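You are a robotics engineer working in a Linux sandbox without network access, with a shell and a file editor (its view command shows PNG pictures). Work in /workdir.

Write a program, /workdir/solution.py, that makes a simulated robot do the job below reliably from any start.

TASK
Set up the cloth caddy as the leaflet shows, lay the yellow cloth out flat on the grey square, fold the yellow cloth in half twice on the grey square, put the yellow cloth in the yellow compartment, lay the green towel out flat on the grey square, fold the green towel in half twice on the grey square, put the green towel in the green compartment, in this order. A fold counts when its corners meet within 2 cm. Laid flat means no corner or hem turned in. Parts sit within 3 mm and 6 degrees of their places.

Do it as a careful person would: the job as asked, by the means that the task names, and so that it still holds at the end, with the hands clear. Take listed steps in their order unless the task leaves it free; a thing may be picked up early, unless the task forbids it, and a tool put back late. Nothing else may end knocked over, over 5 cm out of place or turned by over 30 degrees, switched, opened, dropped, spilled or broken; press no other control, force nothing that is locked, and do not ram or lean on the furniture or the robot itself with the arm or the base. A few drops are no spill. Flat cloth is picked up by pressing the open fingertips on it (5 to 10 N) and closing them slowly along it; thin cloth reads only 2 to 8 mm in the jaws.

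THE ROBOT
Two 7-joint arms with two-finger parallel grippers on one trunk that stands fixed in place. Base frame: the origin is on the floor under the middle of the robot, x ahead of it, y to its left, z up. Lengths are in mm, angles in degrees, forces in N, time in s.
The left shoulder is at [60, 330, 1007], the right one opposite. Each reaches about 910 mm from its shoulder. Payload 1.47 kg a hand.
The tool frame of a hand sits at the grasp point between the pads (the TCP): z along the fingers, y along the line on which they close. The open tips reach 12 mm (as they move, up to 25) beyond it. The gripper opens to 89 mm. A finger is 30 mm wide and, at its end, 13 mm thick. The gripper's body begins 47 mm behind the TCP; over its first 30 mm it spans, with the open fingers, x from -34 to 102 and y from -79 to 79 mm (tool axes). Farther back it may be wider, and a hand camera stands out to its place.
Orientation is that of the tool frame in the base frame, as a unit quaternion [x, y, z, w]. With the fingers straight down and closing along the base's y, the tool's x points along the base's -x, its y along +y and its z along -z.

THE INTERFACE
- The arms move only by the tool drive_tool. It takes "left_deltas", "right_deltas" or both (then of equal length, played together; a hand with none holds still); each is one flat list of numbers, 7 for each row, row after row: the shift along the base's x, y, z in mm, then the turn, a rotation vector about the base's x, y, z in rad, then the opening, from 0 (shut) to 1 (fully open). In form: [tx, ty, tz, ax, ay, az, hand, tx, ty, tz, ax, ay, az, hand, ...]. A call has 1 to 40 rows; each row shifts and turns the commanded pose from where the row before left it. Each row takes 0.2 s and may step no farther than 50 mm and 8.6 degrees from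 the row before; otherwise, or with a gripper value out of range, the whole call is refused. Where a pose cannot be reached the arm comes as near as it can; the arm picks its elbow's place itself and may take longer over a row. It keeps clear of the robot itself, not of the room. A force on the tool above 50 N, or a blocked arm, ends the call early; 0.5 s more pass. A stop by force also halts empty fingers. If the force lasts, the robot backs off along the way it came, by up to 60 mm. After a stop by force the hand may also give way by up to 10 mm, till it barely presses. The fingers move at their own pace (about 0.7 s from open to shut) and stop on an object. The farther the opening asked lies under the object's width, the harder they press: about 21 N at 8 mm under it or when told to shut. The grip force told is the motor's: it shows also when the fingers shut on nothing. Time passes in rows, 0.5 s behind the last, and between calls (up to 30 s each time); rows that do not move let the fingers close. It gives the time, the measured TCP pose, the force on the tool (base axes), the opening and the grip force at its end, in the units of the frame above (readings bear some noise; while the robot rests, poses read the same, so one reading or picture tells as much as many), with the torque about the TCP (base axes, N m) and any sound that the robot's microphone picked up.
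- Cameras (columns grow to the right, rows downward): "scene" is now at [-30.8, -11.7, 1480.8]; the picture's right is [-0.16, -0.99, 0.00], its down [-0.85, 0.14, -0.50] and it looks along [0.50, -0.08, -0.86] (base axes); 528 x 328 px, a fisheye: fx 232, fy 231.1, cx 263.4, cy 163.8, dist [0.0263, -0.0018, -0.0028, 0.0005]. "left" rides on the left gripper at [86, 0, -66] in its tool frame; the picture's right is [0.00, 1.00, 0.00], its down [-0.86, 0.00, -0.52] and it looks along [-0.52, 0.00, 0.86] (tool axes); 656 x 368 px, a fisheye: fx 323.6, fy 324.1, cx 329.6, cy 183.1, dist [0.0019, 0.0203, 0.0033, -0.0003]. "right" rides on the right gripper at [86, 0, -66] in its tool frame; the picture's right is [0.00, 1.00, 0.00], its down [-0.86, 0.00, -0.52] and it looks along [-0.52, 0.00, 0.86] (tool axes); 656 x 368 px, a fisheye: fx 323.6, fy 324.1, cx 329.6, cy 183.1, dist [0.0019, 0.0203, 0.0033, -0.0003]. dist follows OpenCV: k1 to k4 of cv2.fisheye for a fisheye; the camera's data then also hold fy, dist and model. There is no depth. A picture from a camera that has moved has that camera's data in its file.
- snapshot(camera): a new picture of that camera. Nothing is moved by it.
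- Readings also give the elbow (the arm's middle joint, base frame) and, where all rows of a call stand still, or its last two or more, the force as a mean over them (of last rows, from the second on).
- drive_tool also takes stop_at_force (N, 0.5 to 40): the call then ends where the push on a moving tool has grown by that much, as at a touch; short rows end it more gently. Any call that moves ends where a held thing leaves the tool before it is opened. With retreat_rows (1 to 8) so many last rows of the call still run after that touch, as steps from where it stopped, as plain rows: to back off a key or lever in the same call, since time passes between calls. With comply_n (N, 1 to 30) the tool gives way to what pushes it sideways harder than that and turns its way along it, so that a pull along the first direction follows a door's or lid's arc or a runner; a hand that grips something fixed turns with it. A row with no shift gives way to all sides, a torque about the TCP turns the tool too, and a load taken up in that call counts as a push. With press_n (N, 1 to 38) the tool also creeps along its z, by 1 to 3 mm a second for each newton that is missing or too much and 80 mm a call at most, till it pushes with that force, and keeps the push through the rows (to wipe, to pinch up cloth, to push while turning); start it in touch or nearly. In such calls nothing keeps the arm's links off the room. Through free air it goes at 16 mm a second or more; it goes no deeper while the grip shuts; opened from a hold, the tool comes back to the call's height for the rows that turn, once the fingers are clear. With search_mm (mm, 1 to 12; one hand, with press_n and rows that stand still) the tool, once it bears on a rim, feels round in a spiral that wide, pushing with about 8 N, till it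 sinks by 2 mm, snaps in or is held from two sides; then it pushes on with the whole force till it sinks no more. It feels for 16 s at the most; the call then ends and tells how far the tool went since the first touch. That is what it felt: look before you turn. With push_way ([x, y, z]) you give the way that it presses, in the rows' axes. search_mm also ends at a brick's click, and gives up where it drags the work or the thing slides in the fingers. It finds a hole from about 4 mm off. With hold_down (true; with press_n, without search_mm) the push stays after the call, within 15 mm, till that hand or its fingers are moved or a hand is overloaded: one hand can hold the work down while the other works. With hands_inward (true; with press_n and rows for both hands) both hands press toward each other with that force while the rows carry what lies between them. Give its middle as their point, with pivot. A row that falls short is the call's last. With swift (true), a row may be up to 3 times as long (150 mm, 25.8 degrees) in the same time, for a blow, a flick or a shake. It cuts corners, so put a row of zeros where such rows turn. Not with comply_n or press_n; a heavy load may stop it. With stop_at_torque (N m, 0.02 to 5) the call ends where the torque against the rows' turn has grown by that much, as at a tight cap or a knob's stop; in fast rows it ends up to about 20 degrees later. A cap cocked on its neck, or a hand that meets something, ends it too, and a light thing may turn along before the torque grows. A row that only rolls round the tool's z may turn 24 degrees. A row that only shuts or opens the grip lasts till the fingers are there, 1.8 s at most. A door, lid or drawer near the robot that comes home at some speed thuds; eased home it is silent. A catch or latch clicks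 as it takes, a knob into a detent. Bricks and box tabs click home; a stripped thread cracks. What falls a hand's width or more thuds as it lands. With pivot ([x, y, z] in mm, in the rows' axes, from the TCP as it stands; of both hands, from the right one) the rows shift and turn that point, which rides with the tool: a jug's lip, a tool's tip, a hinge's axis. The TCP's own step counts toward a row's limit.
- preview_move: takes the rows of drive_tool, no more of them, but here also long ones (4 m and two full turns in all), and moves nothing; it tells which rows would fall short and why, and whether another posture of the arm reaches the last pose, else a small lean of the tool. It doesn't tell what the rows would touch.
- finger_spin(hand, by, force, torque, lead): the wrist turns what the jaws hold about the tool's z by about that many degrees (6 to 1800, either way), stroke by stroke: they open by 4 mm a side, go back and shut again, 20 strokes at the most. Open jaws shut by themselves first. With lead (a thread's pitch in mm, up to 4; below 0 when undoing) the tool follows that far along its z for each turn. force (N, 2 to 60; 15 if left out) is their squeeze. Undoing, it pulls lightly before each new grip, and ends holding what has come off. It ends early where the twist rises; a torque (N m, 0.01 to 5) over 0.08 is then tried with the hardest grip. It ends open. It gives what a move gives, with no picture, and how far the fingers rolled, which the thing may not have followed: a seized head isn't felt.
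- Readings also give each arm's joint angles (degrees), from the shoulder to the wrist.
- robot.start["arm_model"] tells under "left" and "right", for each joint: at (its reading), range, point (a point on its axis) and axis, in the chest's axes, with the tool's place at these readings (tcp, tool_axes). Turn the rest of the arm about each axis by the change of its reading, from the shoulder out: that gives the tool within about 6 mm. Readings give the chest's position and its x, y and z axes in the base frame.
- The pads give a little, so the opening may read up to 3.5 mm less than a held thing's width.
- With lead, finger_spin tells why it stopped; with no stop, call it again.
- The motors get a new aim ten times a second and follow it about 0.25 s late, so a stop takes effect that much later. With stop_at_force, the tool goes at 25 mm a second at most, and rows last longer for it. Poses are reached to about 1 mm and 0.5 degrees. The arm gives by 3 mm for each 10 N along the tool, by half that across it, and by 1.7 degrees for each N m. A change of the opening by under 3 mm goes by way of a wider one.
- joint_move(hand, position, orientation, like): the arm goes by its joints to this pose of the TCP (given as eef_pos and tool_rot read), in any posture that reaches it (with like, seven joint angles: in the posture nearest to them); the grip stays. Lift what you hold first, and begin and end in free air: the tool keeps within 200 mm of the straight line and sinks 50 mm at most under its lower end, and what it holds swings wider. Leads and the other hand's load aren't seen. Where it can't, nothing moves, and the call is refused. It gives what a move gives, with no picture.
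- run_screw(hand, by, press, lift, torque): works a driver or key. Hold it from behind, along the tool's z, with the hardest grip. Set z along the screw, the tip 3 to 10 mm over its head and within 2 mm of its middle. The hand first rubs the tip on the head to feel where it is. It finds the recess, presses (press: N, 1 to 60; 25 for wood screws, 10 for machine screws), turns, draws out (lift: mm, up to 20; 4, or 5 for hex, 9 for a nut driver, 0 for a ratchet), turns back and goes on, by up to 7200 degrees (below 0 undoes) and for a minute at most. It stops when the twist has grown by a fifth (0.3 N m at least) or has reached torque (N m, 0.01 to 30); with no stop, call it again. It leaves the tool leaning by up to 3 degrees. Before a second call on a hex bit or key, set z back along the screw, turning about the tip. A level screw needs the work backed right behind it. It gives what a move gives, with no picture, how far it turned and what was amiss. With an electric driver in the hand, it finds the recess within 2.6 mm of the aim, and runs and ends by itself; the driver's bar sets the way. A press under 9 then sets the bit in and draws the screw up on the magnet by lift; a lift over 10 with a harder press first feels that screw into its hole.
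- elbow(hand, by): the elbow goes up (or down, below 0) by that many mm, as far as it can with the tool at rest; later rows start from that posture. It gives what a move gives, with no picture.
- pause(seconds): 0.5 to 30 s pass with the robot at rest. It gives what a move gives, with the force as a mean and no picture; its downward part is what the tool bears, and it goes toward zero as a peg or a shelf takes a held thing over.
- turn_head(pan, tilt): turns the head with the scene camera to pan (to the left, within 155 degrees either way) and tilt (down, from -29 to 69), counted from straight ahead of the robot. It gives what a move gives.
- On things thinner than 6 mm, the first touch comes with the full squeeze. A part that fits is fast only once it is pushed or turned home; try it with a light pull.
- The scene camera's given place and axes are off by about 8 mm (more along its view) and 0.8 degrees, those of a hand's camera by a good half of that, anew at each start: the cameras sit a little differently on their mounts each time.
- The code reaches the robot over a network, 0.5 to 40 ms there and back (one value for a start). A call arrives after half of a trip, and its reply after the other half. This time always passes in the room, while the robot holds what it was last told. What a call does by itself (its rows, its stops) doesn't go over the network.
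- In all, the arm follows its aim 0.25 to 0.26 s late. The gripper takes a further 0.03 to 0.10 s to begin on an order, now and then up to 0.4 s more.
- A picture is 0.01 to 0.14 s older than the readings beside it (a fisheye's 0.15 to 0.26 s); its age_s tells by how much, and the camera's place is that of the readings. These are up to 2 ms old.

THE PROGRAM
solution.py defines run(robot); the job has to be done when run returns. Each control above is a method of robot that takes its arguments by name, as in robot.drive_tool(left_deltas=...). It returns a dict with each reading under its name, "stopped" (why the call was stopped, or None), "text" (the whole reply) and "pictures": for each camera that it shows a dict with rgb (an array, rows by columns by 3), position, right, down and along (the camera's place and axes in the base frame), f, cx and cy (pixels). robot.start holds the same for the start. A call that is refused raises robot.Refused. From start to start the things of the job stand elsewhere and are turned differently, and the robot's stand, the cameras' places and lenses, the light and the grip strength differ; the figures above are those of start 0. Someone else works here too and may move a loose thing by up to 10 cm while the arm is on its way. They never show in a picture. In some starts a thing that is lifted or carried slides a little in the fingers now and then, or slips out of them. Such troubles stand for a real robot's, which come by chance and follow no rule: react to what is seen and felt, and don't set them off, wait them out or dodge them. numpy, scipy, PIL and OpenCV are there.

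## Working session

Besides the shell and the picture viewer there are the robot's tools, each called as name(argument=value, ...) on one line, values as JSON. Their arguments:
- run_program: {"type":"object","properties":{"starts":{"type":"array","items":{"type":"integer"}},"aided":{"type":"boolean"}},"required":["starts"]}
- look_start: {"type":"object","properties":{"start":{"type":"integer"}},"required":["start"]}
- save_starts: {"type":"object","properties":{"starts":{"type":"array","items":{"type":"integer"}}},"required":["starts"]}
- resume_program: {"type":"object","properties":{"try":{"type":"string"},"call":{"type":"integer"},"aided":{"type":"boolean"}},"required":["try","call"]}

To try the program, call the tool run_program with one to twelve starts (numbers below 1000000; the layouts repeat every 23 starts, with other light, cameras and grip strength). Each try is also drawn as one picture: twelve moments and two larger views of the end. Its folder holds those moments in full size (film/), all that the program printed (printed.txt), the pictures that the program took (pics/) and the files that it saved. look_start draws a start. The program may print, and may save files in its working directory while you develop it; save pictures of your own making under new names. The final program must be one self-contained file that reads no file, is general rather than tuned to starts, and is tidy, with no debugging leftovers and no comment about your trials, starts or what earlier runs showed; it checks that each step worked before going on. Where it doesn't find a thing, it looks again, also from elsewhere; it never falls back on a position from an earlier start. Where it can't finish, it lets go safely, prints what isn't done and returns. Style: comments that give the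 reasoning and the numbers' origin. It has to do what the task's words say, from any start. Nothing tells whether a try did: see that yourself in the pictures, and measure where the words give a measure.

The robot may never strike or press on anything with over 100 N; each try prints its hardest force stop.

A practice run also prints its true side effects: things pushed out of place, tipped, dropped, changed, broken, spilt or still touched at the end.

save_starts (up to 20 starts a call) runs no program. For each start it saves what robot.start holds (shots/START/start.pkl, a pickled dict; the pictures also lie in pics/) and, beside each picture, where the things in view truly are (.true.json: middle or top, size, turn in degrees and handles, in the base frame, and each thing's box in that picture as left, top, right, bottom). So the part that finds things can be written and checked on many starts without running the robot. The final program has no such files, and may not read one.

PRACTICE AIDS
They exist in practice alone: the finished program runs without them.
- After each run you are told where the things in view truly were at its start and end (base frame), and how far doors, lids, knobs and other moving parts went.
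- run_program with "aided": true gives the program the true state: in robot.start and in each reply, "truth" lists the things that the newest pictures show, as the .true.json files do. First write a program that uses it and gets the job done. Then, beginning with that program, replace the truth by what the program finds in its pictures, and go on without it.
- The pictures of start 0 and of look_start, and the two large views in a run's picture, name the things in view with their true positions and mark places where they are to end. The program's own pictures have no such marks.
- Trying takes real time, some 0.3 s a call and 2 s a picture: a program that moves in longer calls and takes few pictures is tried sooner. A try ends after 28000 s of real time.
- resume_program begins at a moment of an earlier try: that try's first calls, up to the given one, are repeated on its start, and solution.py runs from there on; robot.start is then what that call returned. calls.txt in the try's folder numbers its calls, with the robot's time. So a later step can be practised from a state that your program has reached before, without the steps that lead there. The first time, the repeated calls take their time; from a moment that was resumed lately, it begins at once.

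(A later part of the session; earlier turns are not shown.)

```bash
cd /workdir; cat src/p5_fold.py
```

```text
    # -- folding

    def neat(self, shape, layers):
        """Whether it is folded to so many layers with its corners together, and lies as it was laid.

        Corners that are 20 apart either show as a seam or make the outline 10 too large, as one
        half grows by what the other loses.
        """
        _, length, width, turn = oblong(shape.outline)
        excess = vec(length - CLOTH * 2 / layers, width - CLOTH / 2) - 2 * self.thick
        # The top layer's hem may show, but at the loose corners only within the 2 cm allowed.
        loose = shape.quad[(shape.quad - shape.centre) @ heading(SLANT + 45 * (layers == 4)) > 40]
        at_corner = norm(shape.seams[:, None] - loose).min(1, initial=np.inf) < 50
        seams = (shape.depths > np.where(at_corner, 19, 42)).sum()
        log('  neat', layers, excess, shape.cover * CLOTH ** 2 / (length * width), seams)  #D
        return (np.all((excess > -16) & (excess < 10)) and shape.cover * CLOTH ** 2 > 0.9 * length * width
                and seams < 30 and abs(wrap(turn - SLANT - 90, 360 / layers)) < 25)

    def fold_once(self, shape):
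        """Both hands lift the cloth by the ends of the crease and lay it down as it hangs, hem on hem.

        It is laid at a slant, so that the right hand reaches both ends of the strip.
        """
        arms, quad, half = self.arms, shape.quad, CLOTH / 2
        along = unit(quad[0] + quad[3] - quad[1] - quad[2])
        places = {hand: shape.edge(quad.mean(0), SIDE[hand] * along) - 18 * SIDE[hand] * along for hand in BOTH}
        a = attitude(bearing(along))
        arms.path([{hand: self.hover(places[hand], a, self.jaw) for hand in BOTH}], wait=1)
        if not (self.unmoved(shape) and self.pinch({hand: (places[hand], a) for hand in BOTH}, self.jaw)):
            return False

        def both(middle, z, width, turn=0, lean=0):
            return {hand: (at(middle + SIDE[hand] * heading(90 + turn) * width / 2, z), attitude(90 + turn, lean, turn))
                    for hand in BOTH}

        middle, width = (places[L] + places[R]) / 2, norm(places[L] - places[R])
        if not arms.path([both(middle, half + 48, width - 3)], step=30):
            return False
        width = self.pulled_taut(both(middle, half + 48, width + 20)) - 4
        # A little nearer than the square's middle, for reach, and to the left, to keep the hand off the caddy.
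        self.place = self.square + (-17, 14)
        # Should it have to be opened again, then not by the crease.
        self.shunned, self.doubled = -4 * heading(SLANT), True

        def before_end(by, z):
            return both(self.place + (by + 12 - CLOTH / 4) * heading(SLANT), z, width, SLANT, 35)

        if not (arms.path([before_end(half + 72, half + 42)], step=35, wait=3) and arms.holds(L) and arms.holds(R)):
            return False
        log('  hang', arms.opening(L), arms.opening(R))  #D
        # Swiftly, so that both hems trail and land together, and neither turns under.
        swing = ((half + 52, half + 22), (half - 15, half - 28), (70, 65), (35, 45), (12, 39), (0, 38))
        if not arms.path([before_end(*point) for point in swing], step=140, turn=20, swift=True, wait=1):
            return False
        # Drawn back half open, the upper fingers stroke the gathered ridge down flat.
        arms.grip(BOTH, 27)
        return arms.path([before_end(-38, 42), before_end(-52, 110)], step=20)

    def scoop(self, shape, edge, way, layers):
        """The right hand takes all layers by the edge that faces the bearing way. Returns how far in, or None."""
        arms, kind, inward = self.arms, SCOOP[self.colour][layers], at(-heading(way), 0)
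        yaw, hinge = easy_yaw(R, edge, way + 90, 180), np.cross(inward, UP)
        # A scoop that missed has pushed the lowest layer back, so the next one reaches farther in.
        step, jaw, push = kind.step, kind.jaw + 6 * self.scuffs, kind.push
        depth = jaw - 4

        def pose(width, up):
            # Tilted by the step so that both fingers bear; their middles are 13 farther apart than their pads.
            inner = at(edge, step + up) + depth * inward
            level = tips_at(inner - width / 2 * inward, attitude(yaw))
            return {R: (*swung(level, inner, hinge, np.degrees(step / (max(width, 26) + 13))), width)}

        def sunk():
            return arms.p[R][2] - pose(jaw, 0)[R][0][2]

        arms.path([{**pose(jaw, 80), L: PARK[L]}], wait=1)
        if not self.unmoved(shape):
            return None
        arms.path([pose(jaw, step + 12)])
        arms.path([pose(jaw, -12)], stop_at_force=3)
        for _ in range(4):
            # The torque about the fingertips tells how the two share the push.
            arms.press(R, push, 3)
            force = np.array(arms.last['right_ft_force'])
            torque = 1000 * np.array(arms.last['right_wrist_torque']) + np.cross(TIP * UP, force)
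            share = torque @ hinge / max(force[2], 3) / (jaw / 2 + 6)
            log('   bears', step, 'off', share)  #D
            if kind.shares[0] < share < kind.shares[1]:
                break
            lower = sunk()
            step += 1.3 * np.clip(share - np.mean(kind.shares), -1, 1)
            arms.path([pose(jaw, lower + 1)], press_n=push, push_way=[0, 0, -1])
        closing = [pose(width, sunk()) for width in np.linspace(jaw, 4 * self.thick, 7 + 2 * (push > 20))[1:]]
        arms.path(closing + [{R: (None, None, 0)}], wait=1, press_n=push, push_way=[0, 0, -1])
        o = arms.opening(R); self.shot('scoop')  #D
        arms.lift_off([R], 6, push)
        log('  scoop', jaw, 'open', o, arms.opening(R))  #D
        # Less means that the lower layers were missed, and much more that the edge has rolled into a wad.
        if kind.least < arms.opening(R) / self.thick < 5:
            return depth
        self.scuffs += 1
        arms.path([pose(width, 5) for width in (26, 36, jaw)] + [pose(jaw, 60)])
        return None

    def shot(self, tag, hand=R):  #D
        cv2.imwrite(f'peek{self.arms.shots:03d}{tag}.png', self.arms.view(hand).rgb[..., ::-1])  #D

    def fold_again(self, shape):
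        """Carries the strip's far end over to its near end, on an arc about the crease."""
        arms, lean = self.arms, 45
        (start, back), (goal, way) = shape.side(SLANT - 90), shape.side(SLANT + 90)
        depth = self.scoop(shape, start, back, 2)
        if depth is None:
            return False
        # Aimed a little beyond, by what the outer layer loses on its way round the inner one.
        first = start - depth * heading(back)
        last = goal - (depth - 1.6 * self.thick) * heading(way) + 4 * heading(SLANT)
        yaw, (cos, sin) = easy_yaw(R, start, back + 90, 180), heading(lean)
        low = 4 + 2 * self.thick + 14 * sin

        def pose(angle):
            part, up = (1 - heading(angle)[0]) / 2, 0.38 * norm(last - first) * heading(angle)[1]
            a = attitude(yaw + part * wrap(way - back - 180), lean * min(1, angle / 135), way + 180)
            return {R: tips_at(at(first + part * (last - first), low + up), a)}

        self.place = goal - CLOTH / 4 * heading(way)
        if not (arms.path([pose(angle) for angle in range(15, 181, 15)], step=20, wait=2) and arms.holds(R)):
            return False
        log('  over', arms.opening(R)); self.shot('over')  #D
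        # Only the upper finger opens, and strokes the end down flat as the hand draws back.
        out, p, held = at(heading(way), 0), arms.p[R], arms.opening(R)
        widths = np.linspace(held, 12 + 3.5 * self.thick + held / 3, 4)[1:]
        arms.path([{R: (p + (width - held) / 2 * (sin * UP - cos * out), None, width)} for width in widths], wait=3)
        self.shot('open')  #D
        p = arms.p[R]
        away = ((50, 8, None), (70, 30, None), (90, 80, 70))
        arms.path([{R: (p + by * out + z * UP, None, jaw)} for by, z, jaw in away], step=12)
        return True

    def smooth(self, shape):
        """A top layer that has stayed short of the pack's loose end is drawn out. A light touch leaves the others."""
        arms, (edge, way) = self.arms, shape.side(SLANT + 90)
        short = (edge - shape.seams) @ heading(way)
        hem = (shape.depths > 18) & (short < 45)
        if hem.sum() < 20:
            return False
        short = np.median(short[hem])
        p = shape.edge(shape.seams[hem].mean(0), heading(way)) - (short + 22) * heading(way)
        a = attitude(easy_yaw(R, p, way + 90, 180))
        log('  smooth', hem.sum(), short, p)  #D
        arms.path([{R: self.hover(p, a, 0), L: PARK[L]}, {R: tips_at(at(p, 4 * self.thick + 12), a)}])
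        arms.move(R, *tips_at(at(p, 0), a), step=3, stop_at_force=2)
        arms.press(R, 3, 3)
        arms.move(R, arms.p[R] + (short - 4) * at(heading(way), 0), step=4, press_n=3, push_way=[0, 0, -1])
        arms.lift_off([R], 60, 3)
        return True

    # -- carrying the folded pack

    def take_pack(self, shape):
        """Lifts the pack by its first crease, till it hangs. Returns the length that hangs, or None.

        Hung this way round, the second crease keeps the layers from sliding on one another.
        """
        arms, (edge, way) = self.arms, shape.side(SLANT - 180)
        depth = self.scoop(shape, edge, way, 4)
        if depth is None:
            return None
        length, a = CLOTH / 2 - depth + 2 * self.thick, attitude(way + 270, 12, way + 180)
        peel = ((20, 55), (0.6 * length, length + 30), (0.6 * length, length + 80))
        lifted = arms.path([{R: tips_at(at(edge - (depth + by) * heading(way), z), a)} for by, z in peel], step=20)
        return length if lifted and arms.holds(R) else None

    def draw_in(self, length):
        """Draws the hanging pack over the wall into its compartment: never pushed, it can't buckle."""
        arms, centre, way = self.arms, self.caddy.compartment(self.colour), self.caddy.turn + 90

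        def pose(by, z):
            return {R: tips_at(at(centre + by * heading(way), z), attitude(way + 90, 12, way))}

        over = [pose(150, length + 25), pose(INNER - 0.35 * length, WALL + 0.6 * length)]
        down = [pose(INNER - 0.8 * length, WALL + 0.1 * length), pose(CLOTH / 4 - length - 5, FLOOR + 3 * self.thick + 8)]
        if not (arms.path([pose(150, length + 80)], step=30, wait=2) and arms.holds(R)):
            return False
        self.shot('hang'); self.shot('hangscene', 'scene')  #D
        if not (arms.path(over, step=20) and arms.path(down, step=5, stop_at_force=6)):
            return False
        log('  laid', arms.opening(R)); self.shot('laid')  #D
        # Squeezed layers swell to more than twice their reading, and must not stay wedged between the fingers.
        arms.path([{R: (None, None, width)} for width in (26, 38, 46)], wait=2)
        arms.rise([R], 90, step=15)
        return True

    def stowed(self):
        """Seen from above, all of the cloth has to be within the rim, with no fold across its middle."""
        centre = self.caddy.compartment(self.colour)
        view, grid = self.arms.look(R, centre, 280), Grid(centre, 140)
        cv2.imwrite(f'peek{self.arms.shots:03d}stowed.png', view.rgb[..., ::-1])  #D
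        off = np.abs((grid.points - centre) @ np.c_[heading(self.caddy.turn), heading(self.caddy.turn + 90)]).max(-1)
        blobs = grid.blobs(view.plan(view.colourness(self.colour), grid, WALL) > 0.5, 5000)
        reach = max((off[blob].max() for blob in blobs if off[blob].min() < 20), default=np.inf)
        seams = (brightness_steps(view, grid, FLOOR + 3 * self.thick)[off < 32] > SEAM).sum()
        log('  stowed', reach, seams)  #D
        return reach < INNER - 3 and seams < 30

    def stow(self, shape):
        self.caddy = find_caddy(self.arms, self.caddy)
        length = self.take_pack(shape)
        if length is None:
            return False
        if self.draw_in(length) and self.stowed():
            return True
        if self.arms.last["time"] > self.cap - 150: raise Failed("capped in stow")  #D
        self.fetch_back()
        return False

    def fetch_back(self):
        """Takes what did not land well out of the compartment again, and lays it on the square."""
        arms = self.arms
        arms.rise([R], 60)
        if not arms.holds(R):
            self.caddy = find_caddy(arms, self.caddy)
            p = self.caddy.compartment(self.colour)
            self.pinch({R: (p, attitude(180 + self.caddy.turn))}, self.jaw, WALL)
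        if arms.holds(R):
            arms.move(R, at(arms.p[R], 330), attitude(180, 20, azimuth(R, arms.p[R])), step=25)
            self.gripped = {}
            self.trail(R)
        self.let_go([R])

    def peek(self, shape, tag):  #D
        arms = self.arms; w = 285; a = attitude(w, 18, w); c = shape.outline[np.argmax(shape.outline @ heading(95))]  #D
        arms.path([{L: (at(c - 85 * heading(w), 180) - rotation(a).apply(CAMERA), a, FULL_OPENING), R: PARK[R]}, {L: (at(c - 85 * heading(w), 100) - rotation(a).apply(CAMERA), a)}], wait=3)  #D
        self.shot(tag, L); arms.rise([L], 100)  #D

    # -- the whole way

    def put_away(self):
        """Each look decides the next step: on if the last one worked, again if it left the cloth as it was, else anew."""
        layers, shape, misses = 1, None, 0
        for _ in range(24):
            if self.arms.last["time"] > self.cap + 30: break  #D
            if layers == 1:
                worked = self.fold_once(self.lay_flat(shape))
            else:
                worked = self.fold_again(shape) if layers == 2 else self.stow(shape)
            log('STEP', self.colour, layers, worked, self.arms.last['time'])  #D
            if worked and layers == 4:
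                return
            if worked:
                layers, misses, self.scuffs = 2 * layers, 0, 0
            else:
                self.put_down()
                misses += 1
            self.tag = {1: '', 2: 'fold1', 4: 'fold2'}[layers]  #D
            shape = self.look(layers)
            for _ in range(2):
                if layers == 4 and worked and not self.neat(shape, 4) and self.smooth(shape):
                    self.tag = 'smooth'  #D
                    shape = self.look(4)
            if layers == 4 and worked: self.peek(shape, 'corner')  #D
            # A corner's very tip may lie over the edge; a pack, once folded there, may be taken from anywhere.
            placed = self.on_square(shape, 10) or layers == 4 and not worked
            # An edge that two scoops have scuffed hides layers that no longer lie together.
            if layers == 1 or not (self.neat(shape, layers) and placed and misses < 4 and self.scuffs < 2):
                if layers == 4:
                    # A pack falls open when it is lifted by the top one of its four loose corners.
                    self.shunned = -4 * heading(SLANT + 45)
                layers, misses = 1, 0
        raise Failed(f'the {self.colour} cloth could not be folded and put away')


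# ---------------------------------------------------------------- the job

def let_go_safely(arms, square):
    """Lowers whatever a hand still holds onto the square, till it touches, and opens the hand."""
    for hand in BOTH:
        if square is not None and arms.holds(hand):
            p = square + (-60, 70 * SIDE[hand])
            arms.path([{OTHER[hand]: (None, None, FULL_OPENING)}, {OTHER[hand]: PARK[OTHER[hand]]}])
            arms.path([{hand: (at(arms.p[hand], max(arms.p[hand][2], 150)),)}, {hand: (at(p, 150),)}], step=25)
            arms.move(hand, at(p, 32), stop_at_force=3)
            arms.grip([hand], 60)
    arms.rise(BOTH, 80)


def run(robot):
    arms, square = Arms(robot), None
    to_do = ['the divider', 'the yellow peg', 'the green peg', 'the yellow cloth', 'the green towel']
    try:
        square = survey(arms)
        # The leaflet's order: the divider, then each peg into the socket at the compartment of its colour.
        caddy = set_divider(arms, find_caddy(arms), square)
        to_do.pop(0)
        log('DIVIDER done', arms.last['time'])  #D
        for colour in END:
            caddy = set_peg(arms, colour, caddy, square)
            to_do.pop(0)
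            log('PEG done', colour, arms.last['time'])  #D
        for colour in END:
            cloth = Cloth(arms, colour, square, caddy)
            cloth.cap = 1150; log('VARIANT')  #D
            cloth.put_away()
            caddy = cloth.caddy
            to_do.pop(0)
    except (Failed, robot.Refused) as trouble:
        print(f'Stopped: {trouble}. Not done: {", ".join(to_do)}.')
        log('FAILED', trouble)  #D
        let_go_safely(arms, square)
    arms.path([{hand: (*PARK[hand], FULL_OPENING) for hand in BOTH}])
    log('END', arms.last['time']); arms.view('scene'); log([(n, t.get('centre'), t.get('tilt'), t.get('yaw')) for n, t in arms.truth.items() if 'peg' in n or n in ('divider', 'cloth caddy')])  #D
    if not to_do:
        print('The caddy is set up, and both cloths lie folded in their compartments.')
```

```bash
cd /workdir; sed -n 288,432p src/p4_cloth.py
```

```text
        ridge is the wanted angle of the gathered ridge to the corner's middle line, and twist the
        turn that the hand is to make afterwards. They give way to the arm's reach and the wrist's stop.
        """
        inward, choices = bearing(corner.inward), []
        for angle in range(-45, 46, 15):
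            p = corner.tip + sum(heading(inward + k) * max(16, 3 + (jaw / 2 + 6) * abs(np.sin(np.radians(angle - k))))
                                 for k in (-45, 45))
            if not corner.angle:
                p = corner.tip + 36 * corner.inward
            out = azimuth(hand, p) + wrap(inward + angle - azimuth(hand, p), 180)
            lean = lean_to_reach(hand, p, out)      # only along the ridge, or one finger would not touch
            for flip in (0, 180):
                wound = wrap(inward + angle + flip - azimuth(hand, p) - 180)
                now, later = abs(wound), abs(wound + twist)
                cost = (abs(angle - ridge) / 15 + lean / 5 + max(now, later) / 200
                        + max(0, now - 150) / 3 + max(0, later - 150) / 8)
                choices.append((cost, p, attitude(azimuth(hand, p) + 180 + np.clip(wound, -168, 168), min(lean, 32), out)))
        return min(choices, key=lambda choice: choice[0])[1:]

    def hover(self, p, a, jaw):
        return (*tips_at(at(p, 90), a), jaw)

    def seen_again(self, hand, corner, within):
        """The corner as the hand's camera now shows it, since it may have moved; None if it is gone."""
        view, grid = self.arms.view(hand), Grid(corner.tip, within + 40)
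        mask = self.shown(view, grid, 2)
        if mask.sum() < 500:
            return None
        same = [c for c in corners_of(outline_of(mask, grid), 22)
                if norm(c.tip - corner.tip) < within and c.inward @ corner.inward > 0.6]
        if same and corner.angle:
            return min(same, key=lambda c: norm(c.tip - corner.tip) + 4 * c.doubt)
        return corner if mask[norm(grid.points - corner.tip - 32 * corner.inward) < 5].any() else None

    def take_corner(self, hand, corner, within=45, **wishes):
        """Looks at the corner once more and pinches it, with a wider opening after a miss.

        Of corners that lie on one another, a light pinch gathers only the top one.
        """
        tries = [(self.jaw + more, 7) for more in (0, 5, 10)]
        for jaw, force in [(self.jaw - 4, 2.5), *tries] if self.doubled else tries:
            self.arms.move(hand, *self.hover(*self.corner_pose(hand, corner, jaw, **wishes), jaw), wait=1)
            corner = self.seen_again(hand, corner, within)
            if corner is None:
                break
            pose = self.corner_pose(hand, corner, jaw, **wishes)
            # The other hand may have dragged this corner after it.
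            if self.arms.holds(OTHER[hand]) and clearance({**self.arms.p, hand: pose[0]}) < HAND_WIDTH - 8:
                log('  crowded', clearance({**self.arms.p, hand: pose[0]}))  #D
                break
            if self.pinch({hand: pose}, jaw, force=force):
                self.gripped[hand] = bearing(corner.inward) - self.arms.a[hand][0]
                return True
        return False

    def held(self, hand):
        """The corner that a hand holds, moved and turned along with it."""
        inward = heading(self.arms.a[hand][0] + self.gripped.get(hand, 90))
        return Corner(self.arms.p[hand][:2] - 32 * inward, inward, 0, 0)

    def let_go(self, hands):
        self.arms.grip(hands, 40)
        self.arms.path([{hand: (at(self.arms.p[hand], max(self.arms.p[hand][2], 150)),) for hand in hands}])

    def unpinch(self, shifts, jaw):
        """The pinch run backwards, which smooths the ridge out again, while each hand moves by its shift."""
        arms = self.arms
        rows = {hand: [[0] * 7] * 5 + [[*shift / 4, 0, 0, 0, 0, width / FULL_OPENING]
                                       for width in np.linspace(max(arms.opening(hand) + 6, 14), jaw, 4)]
                for hand, shift in shifts.items()}
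        arms.jaw.update(dict.fromkeys(shifts, jaw))
        arms.rows(rows, press_n=4, push_way=[0, 0, -1])
        arms.lift_off(shifts, 110, 4)

    def trail(self, hand, end=180):
        """Lifts the cloth clear and lays it down in a trail across the square, which brings out corners.

        True if the hand still holds it. The corner's middle line is turned along the trail, so that it fans out.
        """
        arms, sign = self.arms, np.sign(end)
        yaw = arms.a[hand][0] - 90 * sign - bearing(self.held(hand).inward)
        yaw = 180 - SIDE[hand] * 35 + np.clip(wrap(yaw - 180 + SIDE[hand] * 35), -125, 125)

        def pose(y, z, lean, way):
            # The fingers lean away from their shoulder, for reach.
            return {hand: (at(self.square + (-45, sign * y), z), attitude(yaw, lean, -SIDE[hand] * way))}

        first = at(0.7 * arms.p[hand][:2] + 0.3 * (self.square - (45, 0)), 300)
        arms.path([{hand: (first, attitude((arms.a[hand][0] + yaw) / 2, 20, azimuth(hand, first)))},
                   pose(-60, 390, 30, 70), pose(-135, 385, 40, 70)])
        self.place = self.square + (-45, 30 * sign)
        if not arms.holds(hand):
            return False
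        descent = ((-80, 320, 40, 70), (10, 215, 30, 80), (115, 80, 30, 80), (abs(end), 45, 25, 90))
        arms.path([pose(*point) for point in descent], step=45)
        return arms.holds(hand)

    def hooked(self):
        """A cloth that is not where it was let go may hang on a finger's pad. Returns that hand, or None."""
        self.arms.grip(BOTH, 0)
        log('  hooked', self.arms.opening(L), self.arms.opening(R))  #D
        return next((hand for hand in BOTH if self.arms.holds(hand)), None)

    def unhook(self, hand):
        """The other hand holds the cloth on the square while this one pulls itself free, harder each time."""
        arms, other, spot = self.arms, OTHER[hand], self.square - (45, 60 * SIDE[hand])
        for force in (20, 30, 38):
            self.gripped = {hand: 90 * SIDE[hand]}
            arms.path([{other: PARK[other]}])
            if self.trail(hand, 115 * SIDE[hand]):
                arms.move(other, *camera_over(spot, 410), FULL_OPENING, wait=3)
                grid = Grid(spot, 110, 3)
                clear = np.abs(grid.points[..., 1] - arms.p[hand][1]) > HAND_WIDTH + 10
                depth = ndi.distance_transform_edt(self.shown(arms.view(other), grid, 10)) * clear
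                p = grid.points.reshape(-1, 2)[depth.argmax()]
                if depth.any() and self.pinch({other: (p, leaning_to_reach(other, p, 180))}, self.jaw, 30):
                    arms.grip([hand], FULL_OPENING)
                    arms.move(hand, arms.p[hand] + (0, 130 * SIDE[hand], 260), stop_at_force=force)
            self.let_go(BOTH)
            if self.hooked() != hand:
                return
        raise Failed(f'the {self.colour} cloth stays caught on a finger')

    def put_down(self):
        """Frees both hands after a step that went wrong, without letting the cloth fall."""
        arms = self.arms
        holding = [hand for hand in BOTH if arms.holds(hand)]
        if holding and arms.p[holding[0]][2] > 100:
            spare = OTHER[holding[0]]
            arms.path([{spare: (None, None, 54)}, {spare: PARK[spare]}])
            self.trail(holding[0])
        self.let_go(BOTH)

    # -- laying it flat

    def doubt(self, shape, corner):
        side = np.clip((corner.tip - shape.centre) @ unit(self.shunned) / 100, -0.8, 0.8)
        return min(corner.doubt + norm(self.shunned) * side, 8.5)

    def best_pair(self, shape):
        """Two corners, one for each hand, that seem to be the ends of one hem or else of a diagonal; or None."""
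        choices = []
        for left, right in permutations(shape.corners, 2):
            corners, apart, way = {L: left, R: right}, norm(left.tip - right.tip), unit(left.tip - right.tip)
            far = max(radius(hand, c.tip + 32 * c.inward) for hand, c in corners.items())
```

```bash
cd /workdir; cat src/p1_motion.py; cat dev/looks.py; ls; ls tries | tail -15
```

```text
"""Sets up the cloth caddy, then flattens, folds twice and stows the yellow cloth and the green towel.

Lengths are in mm, angles in degrees, forces in N. Places are in the base frame, except that heights
are counted from the table top. "Near" and "far" are along x, as the robot sees them.
"""
from dataclasses import dataclass
from itertools import permutations

import cv2
import numpy as np
from scipy import ndimage as ndi
from scipy.optimize import least_squares
from scipy.spatial.transform import Rotation as Rot
import pickle  #D
LOG = open('log.txt', 'a')  #D
def log(*a): print(*[np.round(x, 1).tolist() if isinstance(x, np.ndarray) else round(float(x), 2) if isinstance(x, (float, np.floating)) else x for x in a], file=LOG, flush=True)  #D

L, R = 'left', 'right'
BOTH = (L, R)
SIDE = {L: 1, R: -1}
OTHER = {L: R, R: L}

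# From the robot's description.
SHOULDER = {L: (60, 330), R: (60, -330)}
FULL_OPENING = 89
TIP = 24.4                  # the shut fingertips reach this far beyond the TCP, pressed lightly
CAMERA = (86, 0, -66)       # the hand camera's place in the tool frame
CAMERA_LEAN = 29            # with the tool leaning so, the camera looks about straight down
# From its joint axes: the wrist lies this far behind the TCP, and at table height it can be
# this far from the shoulder with a little to spare.
WRIST, WRIST_REACH = 290, 706
DESK_HEIGHT = 740           # a standard desk; only the first guess, the survey feels the real height


class Failed(Exception):
    """A step could not be done, even after trying again."""


# ---------------------------------------------------------------- geometry

def vec(*numbers):
    return np.array(numbers, float)


UP = vec(0, 0, 1)


def norm(v):
    return np.linalg.norm(v, axis=-1)


def unit(v):
    return v / (norm(v) + 1e-12)


def at(p, z):
    """The point above p at height z."""
    return vec(p[0], p[1], z)


def heading(angle):
    return vec(np.cos(np.radians(angle)), np.sin(np.radians(angle)))


def bearing(v):
    return float(np.degrees(np.arctan2(v[1], v[0])))


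def wrap(angle, period=360):
    return (angle + period / 2) % period - period / 2


def cross(a, b):
    return a[..., 0] * b[..., 1] - a[..., 1] * b[..., 0]


def azimuth(hand, p):
    return bearing(p[:2] - SHOULDER[hand])


def radius(hand, p):
    return float(norm(p[:2] - SHOULDER[hand]))


def attitude(yaw, lean=0.0, way=0.0):
    """A hand's attitude as three numbers that can be added and interpolated.

    The fingers point down and close across the bearing yaw, toward which the camera looks; then
    they are swung out by lean toward the bearing way. The yaw is never wrapped, since the wrist's
    stop must not be crossed: it lies where the camera looks straight away from the shoulder.
    """
    return np.r_[yaw, lean * heading(way)]


def easy_yaw(hand, p, yaw, period=360):
    """The equal of yaw that keeps the wrist nearest the middle of its range at p."""
    middle = 180 + azimuth(hand, p)
    return middle + wrap(yaw - middle, period)


def rotation(a):
    return (Rot.from_rotvec(np.radians([a[2], -a[1], 0])) * Rot.from_euler('z', a[0], degrees=True)
            * Rot.from_quat([0, 1, 0, 0]))


def attitude_of(rot, near_yaw):
    fingers = rot.apply(UP)
    a = attitude(0, np.degrees(np.arccos(np.clip(-fingers[2], -1, 1))), bearing(fingers))
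    a[0] = near_yaw + wrap(-bearing((rotation(a).inv() * rot).apply([1, 0, 0])) - near_yaw)
    return a


def tips_at(p, a):
    """The pose (TCP, attitude) that puts the end of the fingers at p."""
    return p - TIP * rotation(a).apply(UP), a


def camera_over(p, height, yaw=180, more_lean=0):
    """The pose (TCP, attitude) from which the hand camera looks down on p."""
    a = attitude(yaw, CAMERA_LEAN + more_lean, yaw + 180)
    return at(p, height) - rotation(a).apply(CAMERA), a


def swung(pose, pivot, axis, angle):
    """The pose (TCP, attitude) turned by angle about an axis through pivot."""
    turn = Rot.from_rotvec(np.radians(angle) * axis)
    return pivot + turn.apply(pose[0] - pivot), attitude_of(turn * rotation(pose[1]), pose[1][0])


def lean_to_reach(hand, p, way):
    """The least lean toward way that brings the wrist within reach for fingers at p."""
    for lean in range(0, 33, 2):
        if radius(hand, p[:2] - WRIST * np.sin(np.radians(lean)) * heading(way)) < WRIST_REACH:
            return lean
    return 90


# A waiting hand hangs in front of its shoulder, clear of the table and of the other arm.
PARK = {L: (vec(430, 400, 260), attitude(190)), R: (vec(430, -400, 260), attitude(170))}


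# ---------------------------------------------------------------- motion

class Arms:
    """Turns waypoints into rows for drive_tool and keeps each hand's aim: p, a and jaw (in mm)."""

    def __init__(self, robot):
        self.robot, self.last = robot, robot.start
        self.level = DESK_HEIGHT
        self.mount = {camera: np.zeros(6) for camera in (L, R, 'scene')}
        self.p, self.a, self.jaw = {}, {}, {}
        self.calls = self.shots = 0  #D
        for hand in BOTH:
            # The last joint tells how far the wrist is wound up.
            wound = SIDE[hand] * self.last[hand + '_joint angles'][6]
            self.a[hand] = attitude(180 + azimuth(hand, self.place(hand)) + wound)
            self.jaw[hand] = FULL_OPENING
            self.sync(hand)

    def place(self, hand):
        return np.array(self.last[hand + '_eef_pos']) - self.level * UP

    def turned(self, hand):
        return Rot.from_quat(self.last[hand + '_tool_rot'])

    def opening(self, hand):
        return self.last[hand + '_opening']

    def holds(self, hand):
        """Empty jaws read 0; the thinnest thing here, one layer of cloth, reads 2."""
        return self.jaw[hand] == 0 and self.opening(hand) > 0.8

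    def sync(self, hand):
        self.p[hand] = self.place(hand)
        self.a[hand] = attitude_of(self.turned(hand), self.a[hand][0])

    def view(self, camera):
        reply = self.robot.snapshot(camera=camera)
        self.calls += 1; self.shots += 1; self.truth = {t['name']: t for t in reply.get('truth', [])}  #D
        pickle.dump(dict(pic=reply['pictures'][camera], level=self.level, mount=self.mount[camera], truth=self.truth, last={k: v for k, v in self.last.items() if k not in ('pictures', 'truth')}), open(f'snap_{self.shots:03d}_{camera}.pkl', 'wb'))  #D
        return View(reply['pictures'][camera], self.level, self.mount[camera])

    def rows(self, rows, **options):
        """Plays {hand: rows}. True if they ran to their end and the hands arrived."""
        for first in range(0, len(next(iter(rows.values()))), 40):
            deltas = {hand + '_deltas': np.ravel(rows[hand][first:first + 40]).astype(float).tolist() for hand in rows}
            self.last = self.robot.drive_tool(**deltas, **options)
            self.calls += 1  #D
            if 'sound' in self.last['text'].lower() or 'heard' in self.last['text'].lower(): log('   SOUND', [l for l in self.last['text'].split('\n') if 'sound' in l.lower() or 'heard' in l.lower()])  #D
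            if self.last['stopped']:
                if 'as much as was asked' not in self.last['stopped']: log('   STOP', self.calls, self.last['stopped'])  #D
                break
        arrived = not self.last['stopped']
        for hand in rows:
            off = np.degrees((self.turned(hand) * rotation(self.a[hand]).inv()).magnitude())
            short = norm(self.place(hand) - self.p[hand]) > 12 or off > 3
            if not getattr(self, 'quiet', 0) and short and not self.last['stopped'] and 'press_n' not in options: log('   SHORT', self.calls, hand, self.p[hand], self.a[hand], self.place(hand), off, self.last[hand + '_joint angles'])  #D
            if short or self.last['stopped'] or 'press_n' in options:
                self.sync(hand)
            arrived &= not short
        return arrived

    def path(self, waypoints, step=48, turn=8.3, wait=0, **options):
        """Goes through waypoints {hand: (p, a, jaw)}; what is None or left out stays as it is.

        step and turn are the most for one row, just under drive_tool's limits; wait adds still rows.
        """
        hands = [hand for hand in BOTH if any(hand in w for w in waypoints)]
        rows = {hand: [] for hand in hands}
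        for w in waypoints:
            goal = {}
            for hand in hands:
                given = (*w.get(hand, ()), None, None, None)
                now = (self.p[hand], self.a[hand], self.jaw[hand])
                goal[hand] = [old if new is None else new for old, new in zip(now, given)]
            n = max(1, *(int(np.ceil(norm(goal[hand][0] - self.p[hand]) / step - 1e-6)) for hand in hands))
            while True:
                turns = {}
                for hand in hands:
                    stages = [rotation(a) for a in np.linspace(self.a[hand], goal[hand][1], n + 1)]
                    turns[hand] = [(b * a.inv()).as_rotvec() for a, b in zip(stages, stages[1:])]
                most = np.degrees(norm(np.array(list(turns.values()))).max())
                if most <= turn:
                    break
                n = max(n + 1, int(n * most / turn))
            for hand in hands:
                p, a, jaw = goal[hand]
                rows[hand] += [[*(p - self.p[hand]) / n, *t, jaw / FULL_OPENING] for t in turns[hand]]
                self.p[hand], self.a[hand], self.jaw[hand] = p, a, jaw
        for hand in hands:
            rows[hand] += [[0] * 6 + [self.jaw[hand] / FULL_OPENING]] * wait
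        return self.rows(rows, **options)

    def move(self, hand, p=None, a=None, jaw=None, **options):
        return self.path([{hand: (p, a, jaw)}], **options)

    def rise(self, hands, by, **options):
        return self.path([{hand: (self.p[hand] + by * UP,) for hand in hands}], **options)

    def lift_off(self, hands, by, force):
        """Rises from a push. The outstretched arm gives by up to 0.9 mm a newton, so its aim is read anew."""
        self.quiet = 1  #D
        self.rise(hands, by + 0.9 * force, wait=1)
        self.quiet = 0  #D
        for hand in hands:
            self.sync(hand)

    def grip(self, hands, jaw):
        self.path([{hand: (None, None, jaw) for hand in hands}])

    def settle(self, hand, p, a, jaw=None):
        """Goes to a pose and takes out what the arm missed it by, down to its steps of about 1 mm."""
        arrived = self.move(hand, p, a, jaw, wait=2)
        for _ in range(3):
            if not arrived or norm(self.place(hand) - p) < 1:
                break
            self.sync(hand)
            arrived = self.move(hand, p, a, wait=1)
        return arrived

    def press(self, hand, force, rows=4, **options):
        still = [0] * 6 + [self.jaw[hand] / FULL_OPENING]
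        self.rows({hand: [still] * rows}, press_n=force, push_way=[0, 0, -1], **options)

    def feel(self, hand, p, a, force):
        """Presses the shut fingertips on what should be at p and returns the height found."""
        self.move(hand, *tips_at(p + 50 * UP, a), 0, wait=1)
        if self.move(hand, *tips_at(p + 12 * UP, a), stop_at_force=5):
            self.move(hand, *tips_at(p - 7 * UP, a), step=2.5, stop_at_force=3)
        if self.last['stopped']:
            self.press(hand, force)
        height = (self.place(hand) + TIP * self.turned(hand).apply(UP))[2]
        log('   feel', p, height, self.last[hand + '_ft_force'])  #D
        self.lift_off([hand], 30, force)
        return height

    def look(self, hand, p, height, yaw=180, more_lean=0):
        """A hand's picture of p from above; the still rows outlast the picture's lag of 0.26 s."""
        jaw = 0 if self.holds(hand) else FULL_OPENING
        self.path([{hand: (*camera_over(p, height, yaw, more_lean), jaw), OTHER[hand]: PARK[OTHER[hand]]}], wait=3)
        return self.view(hand)

    def untwist(self, hand):
        """Long turns can leave the elbow swung aside, where the arm soon runs out of reach."""
        joints = self.last[hand + '_joint angles']
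        if abs(joints[2]) > 50 or abs(joints[4]) > 75:
            plain = [azimuth(hand, self.p[hand]), 10, 0, 100, 0, 60, 0]
            try:
                self.last = self.robot.joint_move(hand=hand, position=(self.p[hand] + self.level * UP).tolist(),
                                                  orientation=rotation(self.a[hand]).as_quat().tolist(), like=plain)
            except self.robot.Refused:
                log('   untwist refused', hand, joints)  #D
                return
            self.calls += 1; log('   untwist', hand, joints, self.last[hand + '_joint angles'])  #D
            self.sync(hand)
import sys,glob,json,os,numpy as np,cv2
sys.path.insert(0,'/workdir/dev')
import solution_v38 as S
from solution_v38 import *
from PIL import Image
SQ={0:-5,**{k:45 for k in (5,15,16,17,20)},**{k:-105 for k in (1,6,11,12)}}
def pics(run):
    for f in sorted(glob.glob(f'/workdir/runs/{run}/pics/*.png'),key=lambda f:int(os.path.basename(f).split('_')[0])):
        j=f[:-4]+'.json'
        if os.path.exists(j): yield f,json.load(open(j))
def times(run):
    return [float(l.split()[1]) for l in open(f'/workdir/runs/{run}/calls.txt') if 'snapshot' in l]
def view(f,j):
    j=dict(j.get('camera',j)) if isinstance(j.get('camera'),dict) else dict(j)
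    j['rgb']=np.array(Image.open(f).convert('RGB')); return View(j,740,np.zeros(6))
def looks(start,run='038'):
    r=f'{run}_start{start}'; sq=vec(605,SQ.get(start%23,-55)); T=times(r); out=[]
    for f,j in pics(r):
        n=int(os.path.basename(f).split('_')[0])
        if n==0 or 'scene' in f: continue
        t=T[n-1] if n-1<len(T) else -1
        z=j['position'][2]-740
        if j['along'][2]>-0.9 or not (abs(z-410)<6 or abs(z-330)<6) or n<15: continue
        v=view(f,j); best=None
        for col in ('yellow','green'):
            c=Cloth(None,col,sq,Caddy(vec(620,sq[1]-295),0)); layers=4 if z<350 else 1; h=c.thick*(layers-.5)
            g=Grid(v.onto(v.centre,0)+(25,0),270); found=c.patches(v,g,h)
            if found:
                s=Shape(v,g,ndi.binary_fill_holes(found[0]),h); d=norm(s.centre-g.centre)
                if best is None or d<best[0]: best=(d,col,s,c,g,h,layers)
        if best: out.append((n,t,v,*best[1:]))
    return sq,out
if __name__=='__main__':
    start=int(sys.argv[1]); sq,out=looks(start); ims=[]
    for n,t,v,col,s,c,g,h,layers in out:
        if len(sys.argv)>2 and not int(sys.argv[2])<=n<=int(sys.argv[3]): continue
        im=v.plan(v.rgb,Grid(sq,230,2),h)[...,::-1].copy()
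        cv2.putText(im,f'{n} {t:.0f}s {s.cover:.2f} {"FLAT" if s.flat() else ""}',(3,14),0,0.5,(255,0,255),1); ims.append(im)
        print(n,round(t),col,layers,'cover',round(s.cover,2),'fill',round(s.fill,2),'sides',s.sides.round(),'blunt',len(s.blunt()),'seams',len(s.seams),'flat',s.flat(),'on',c.on_square(s),'neat',c.neat(s,4 if layers==4 else 2) if s.cover<.6 else '')
    w=8; ims+=[ims[0]*0]*(-len(ims)%w)
    cv2.imwrite(f'/workdir/dev/lk{start}.png',np.vstack([np.hstack(ims[i:i+w]) for i in range(0,len(ims),w)]))
__pycache__
dev
pics
runs
shots
solution.py
src
start0ls: cannot access 'tries': No such file or directory
```

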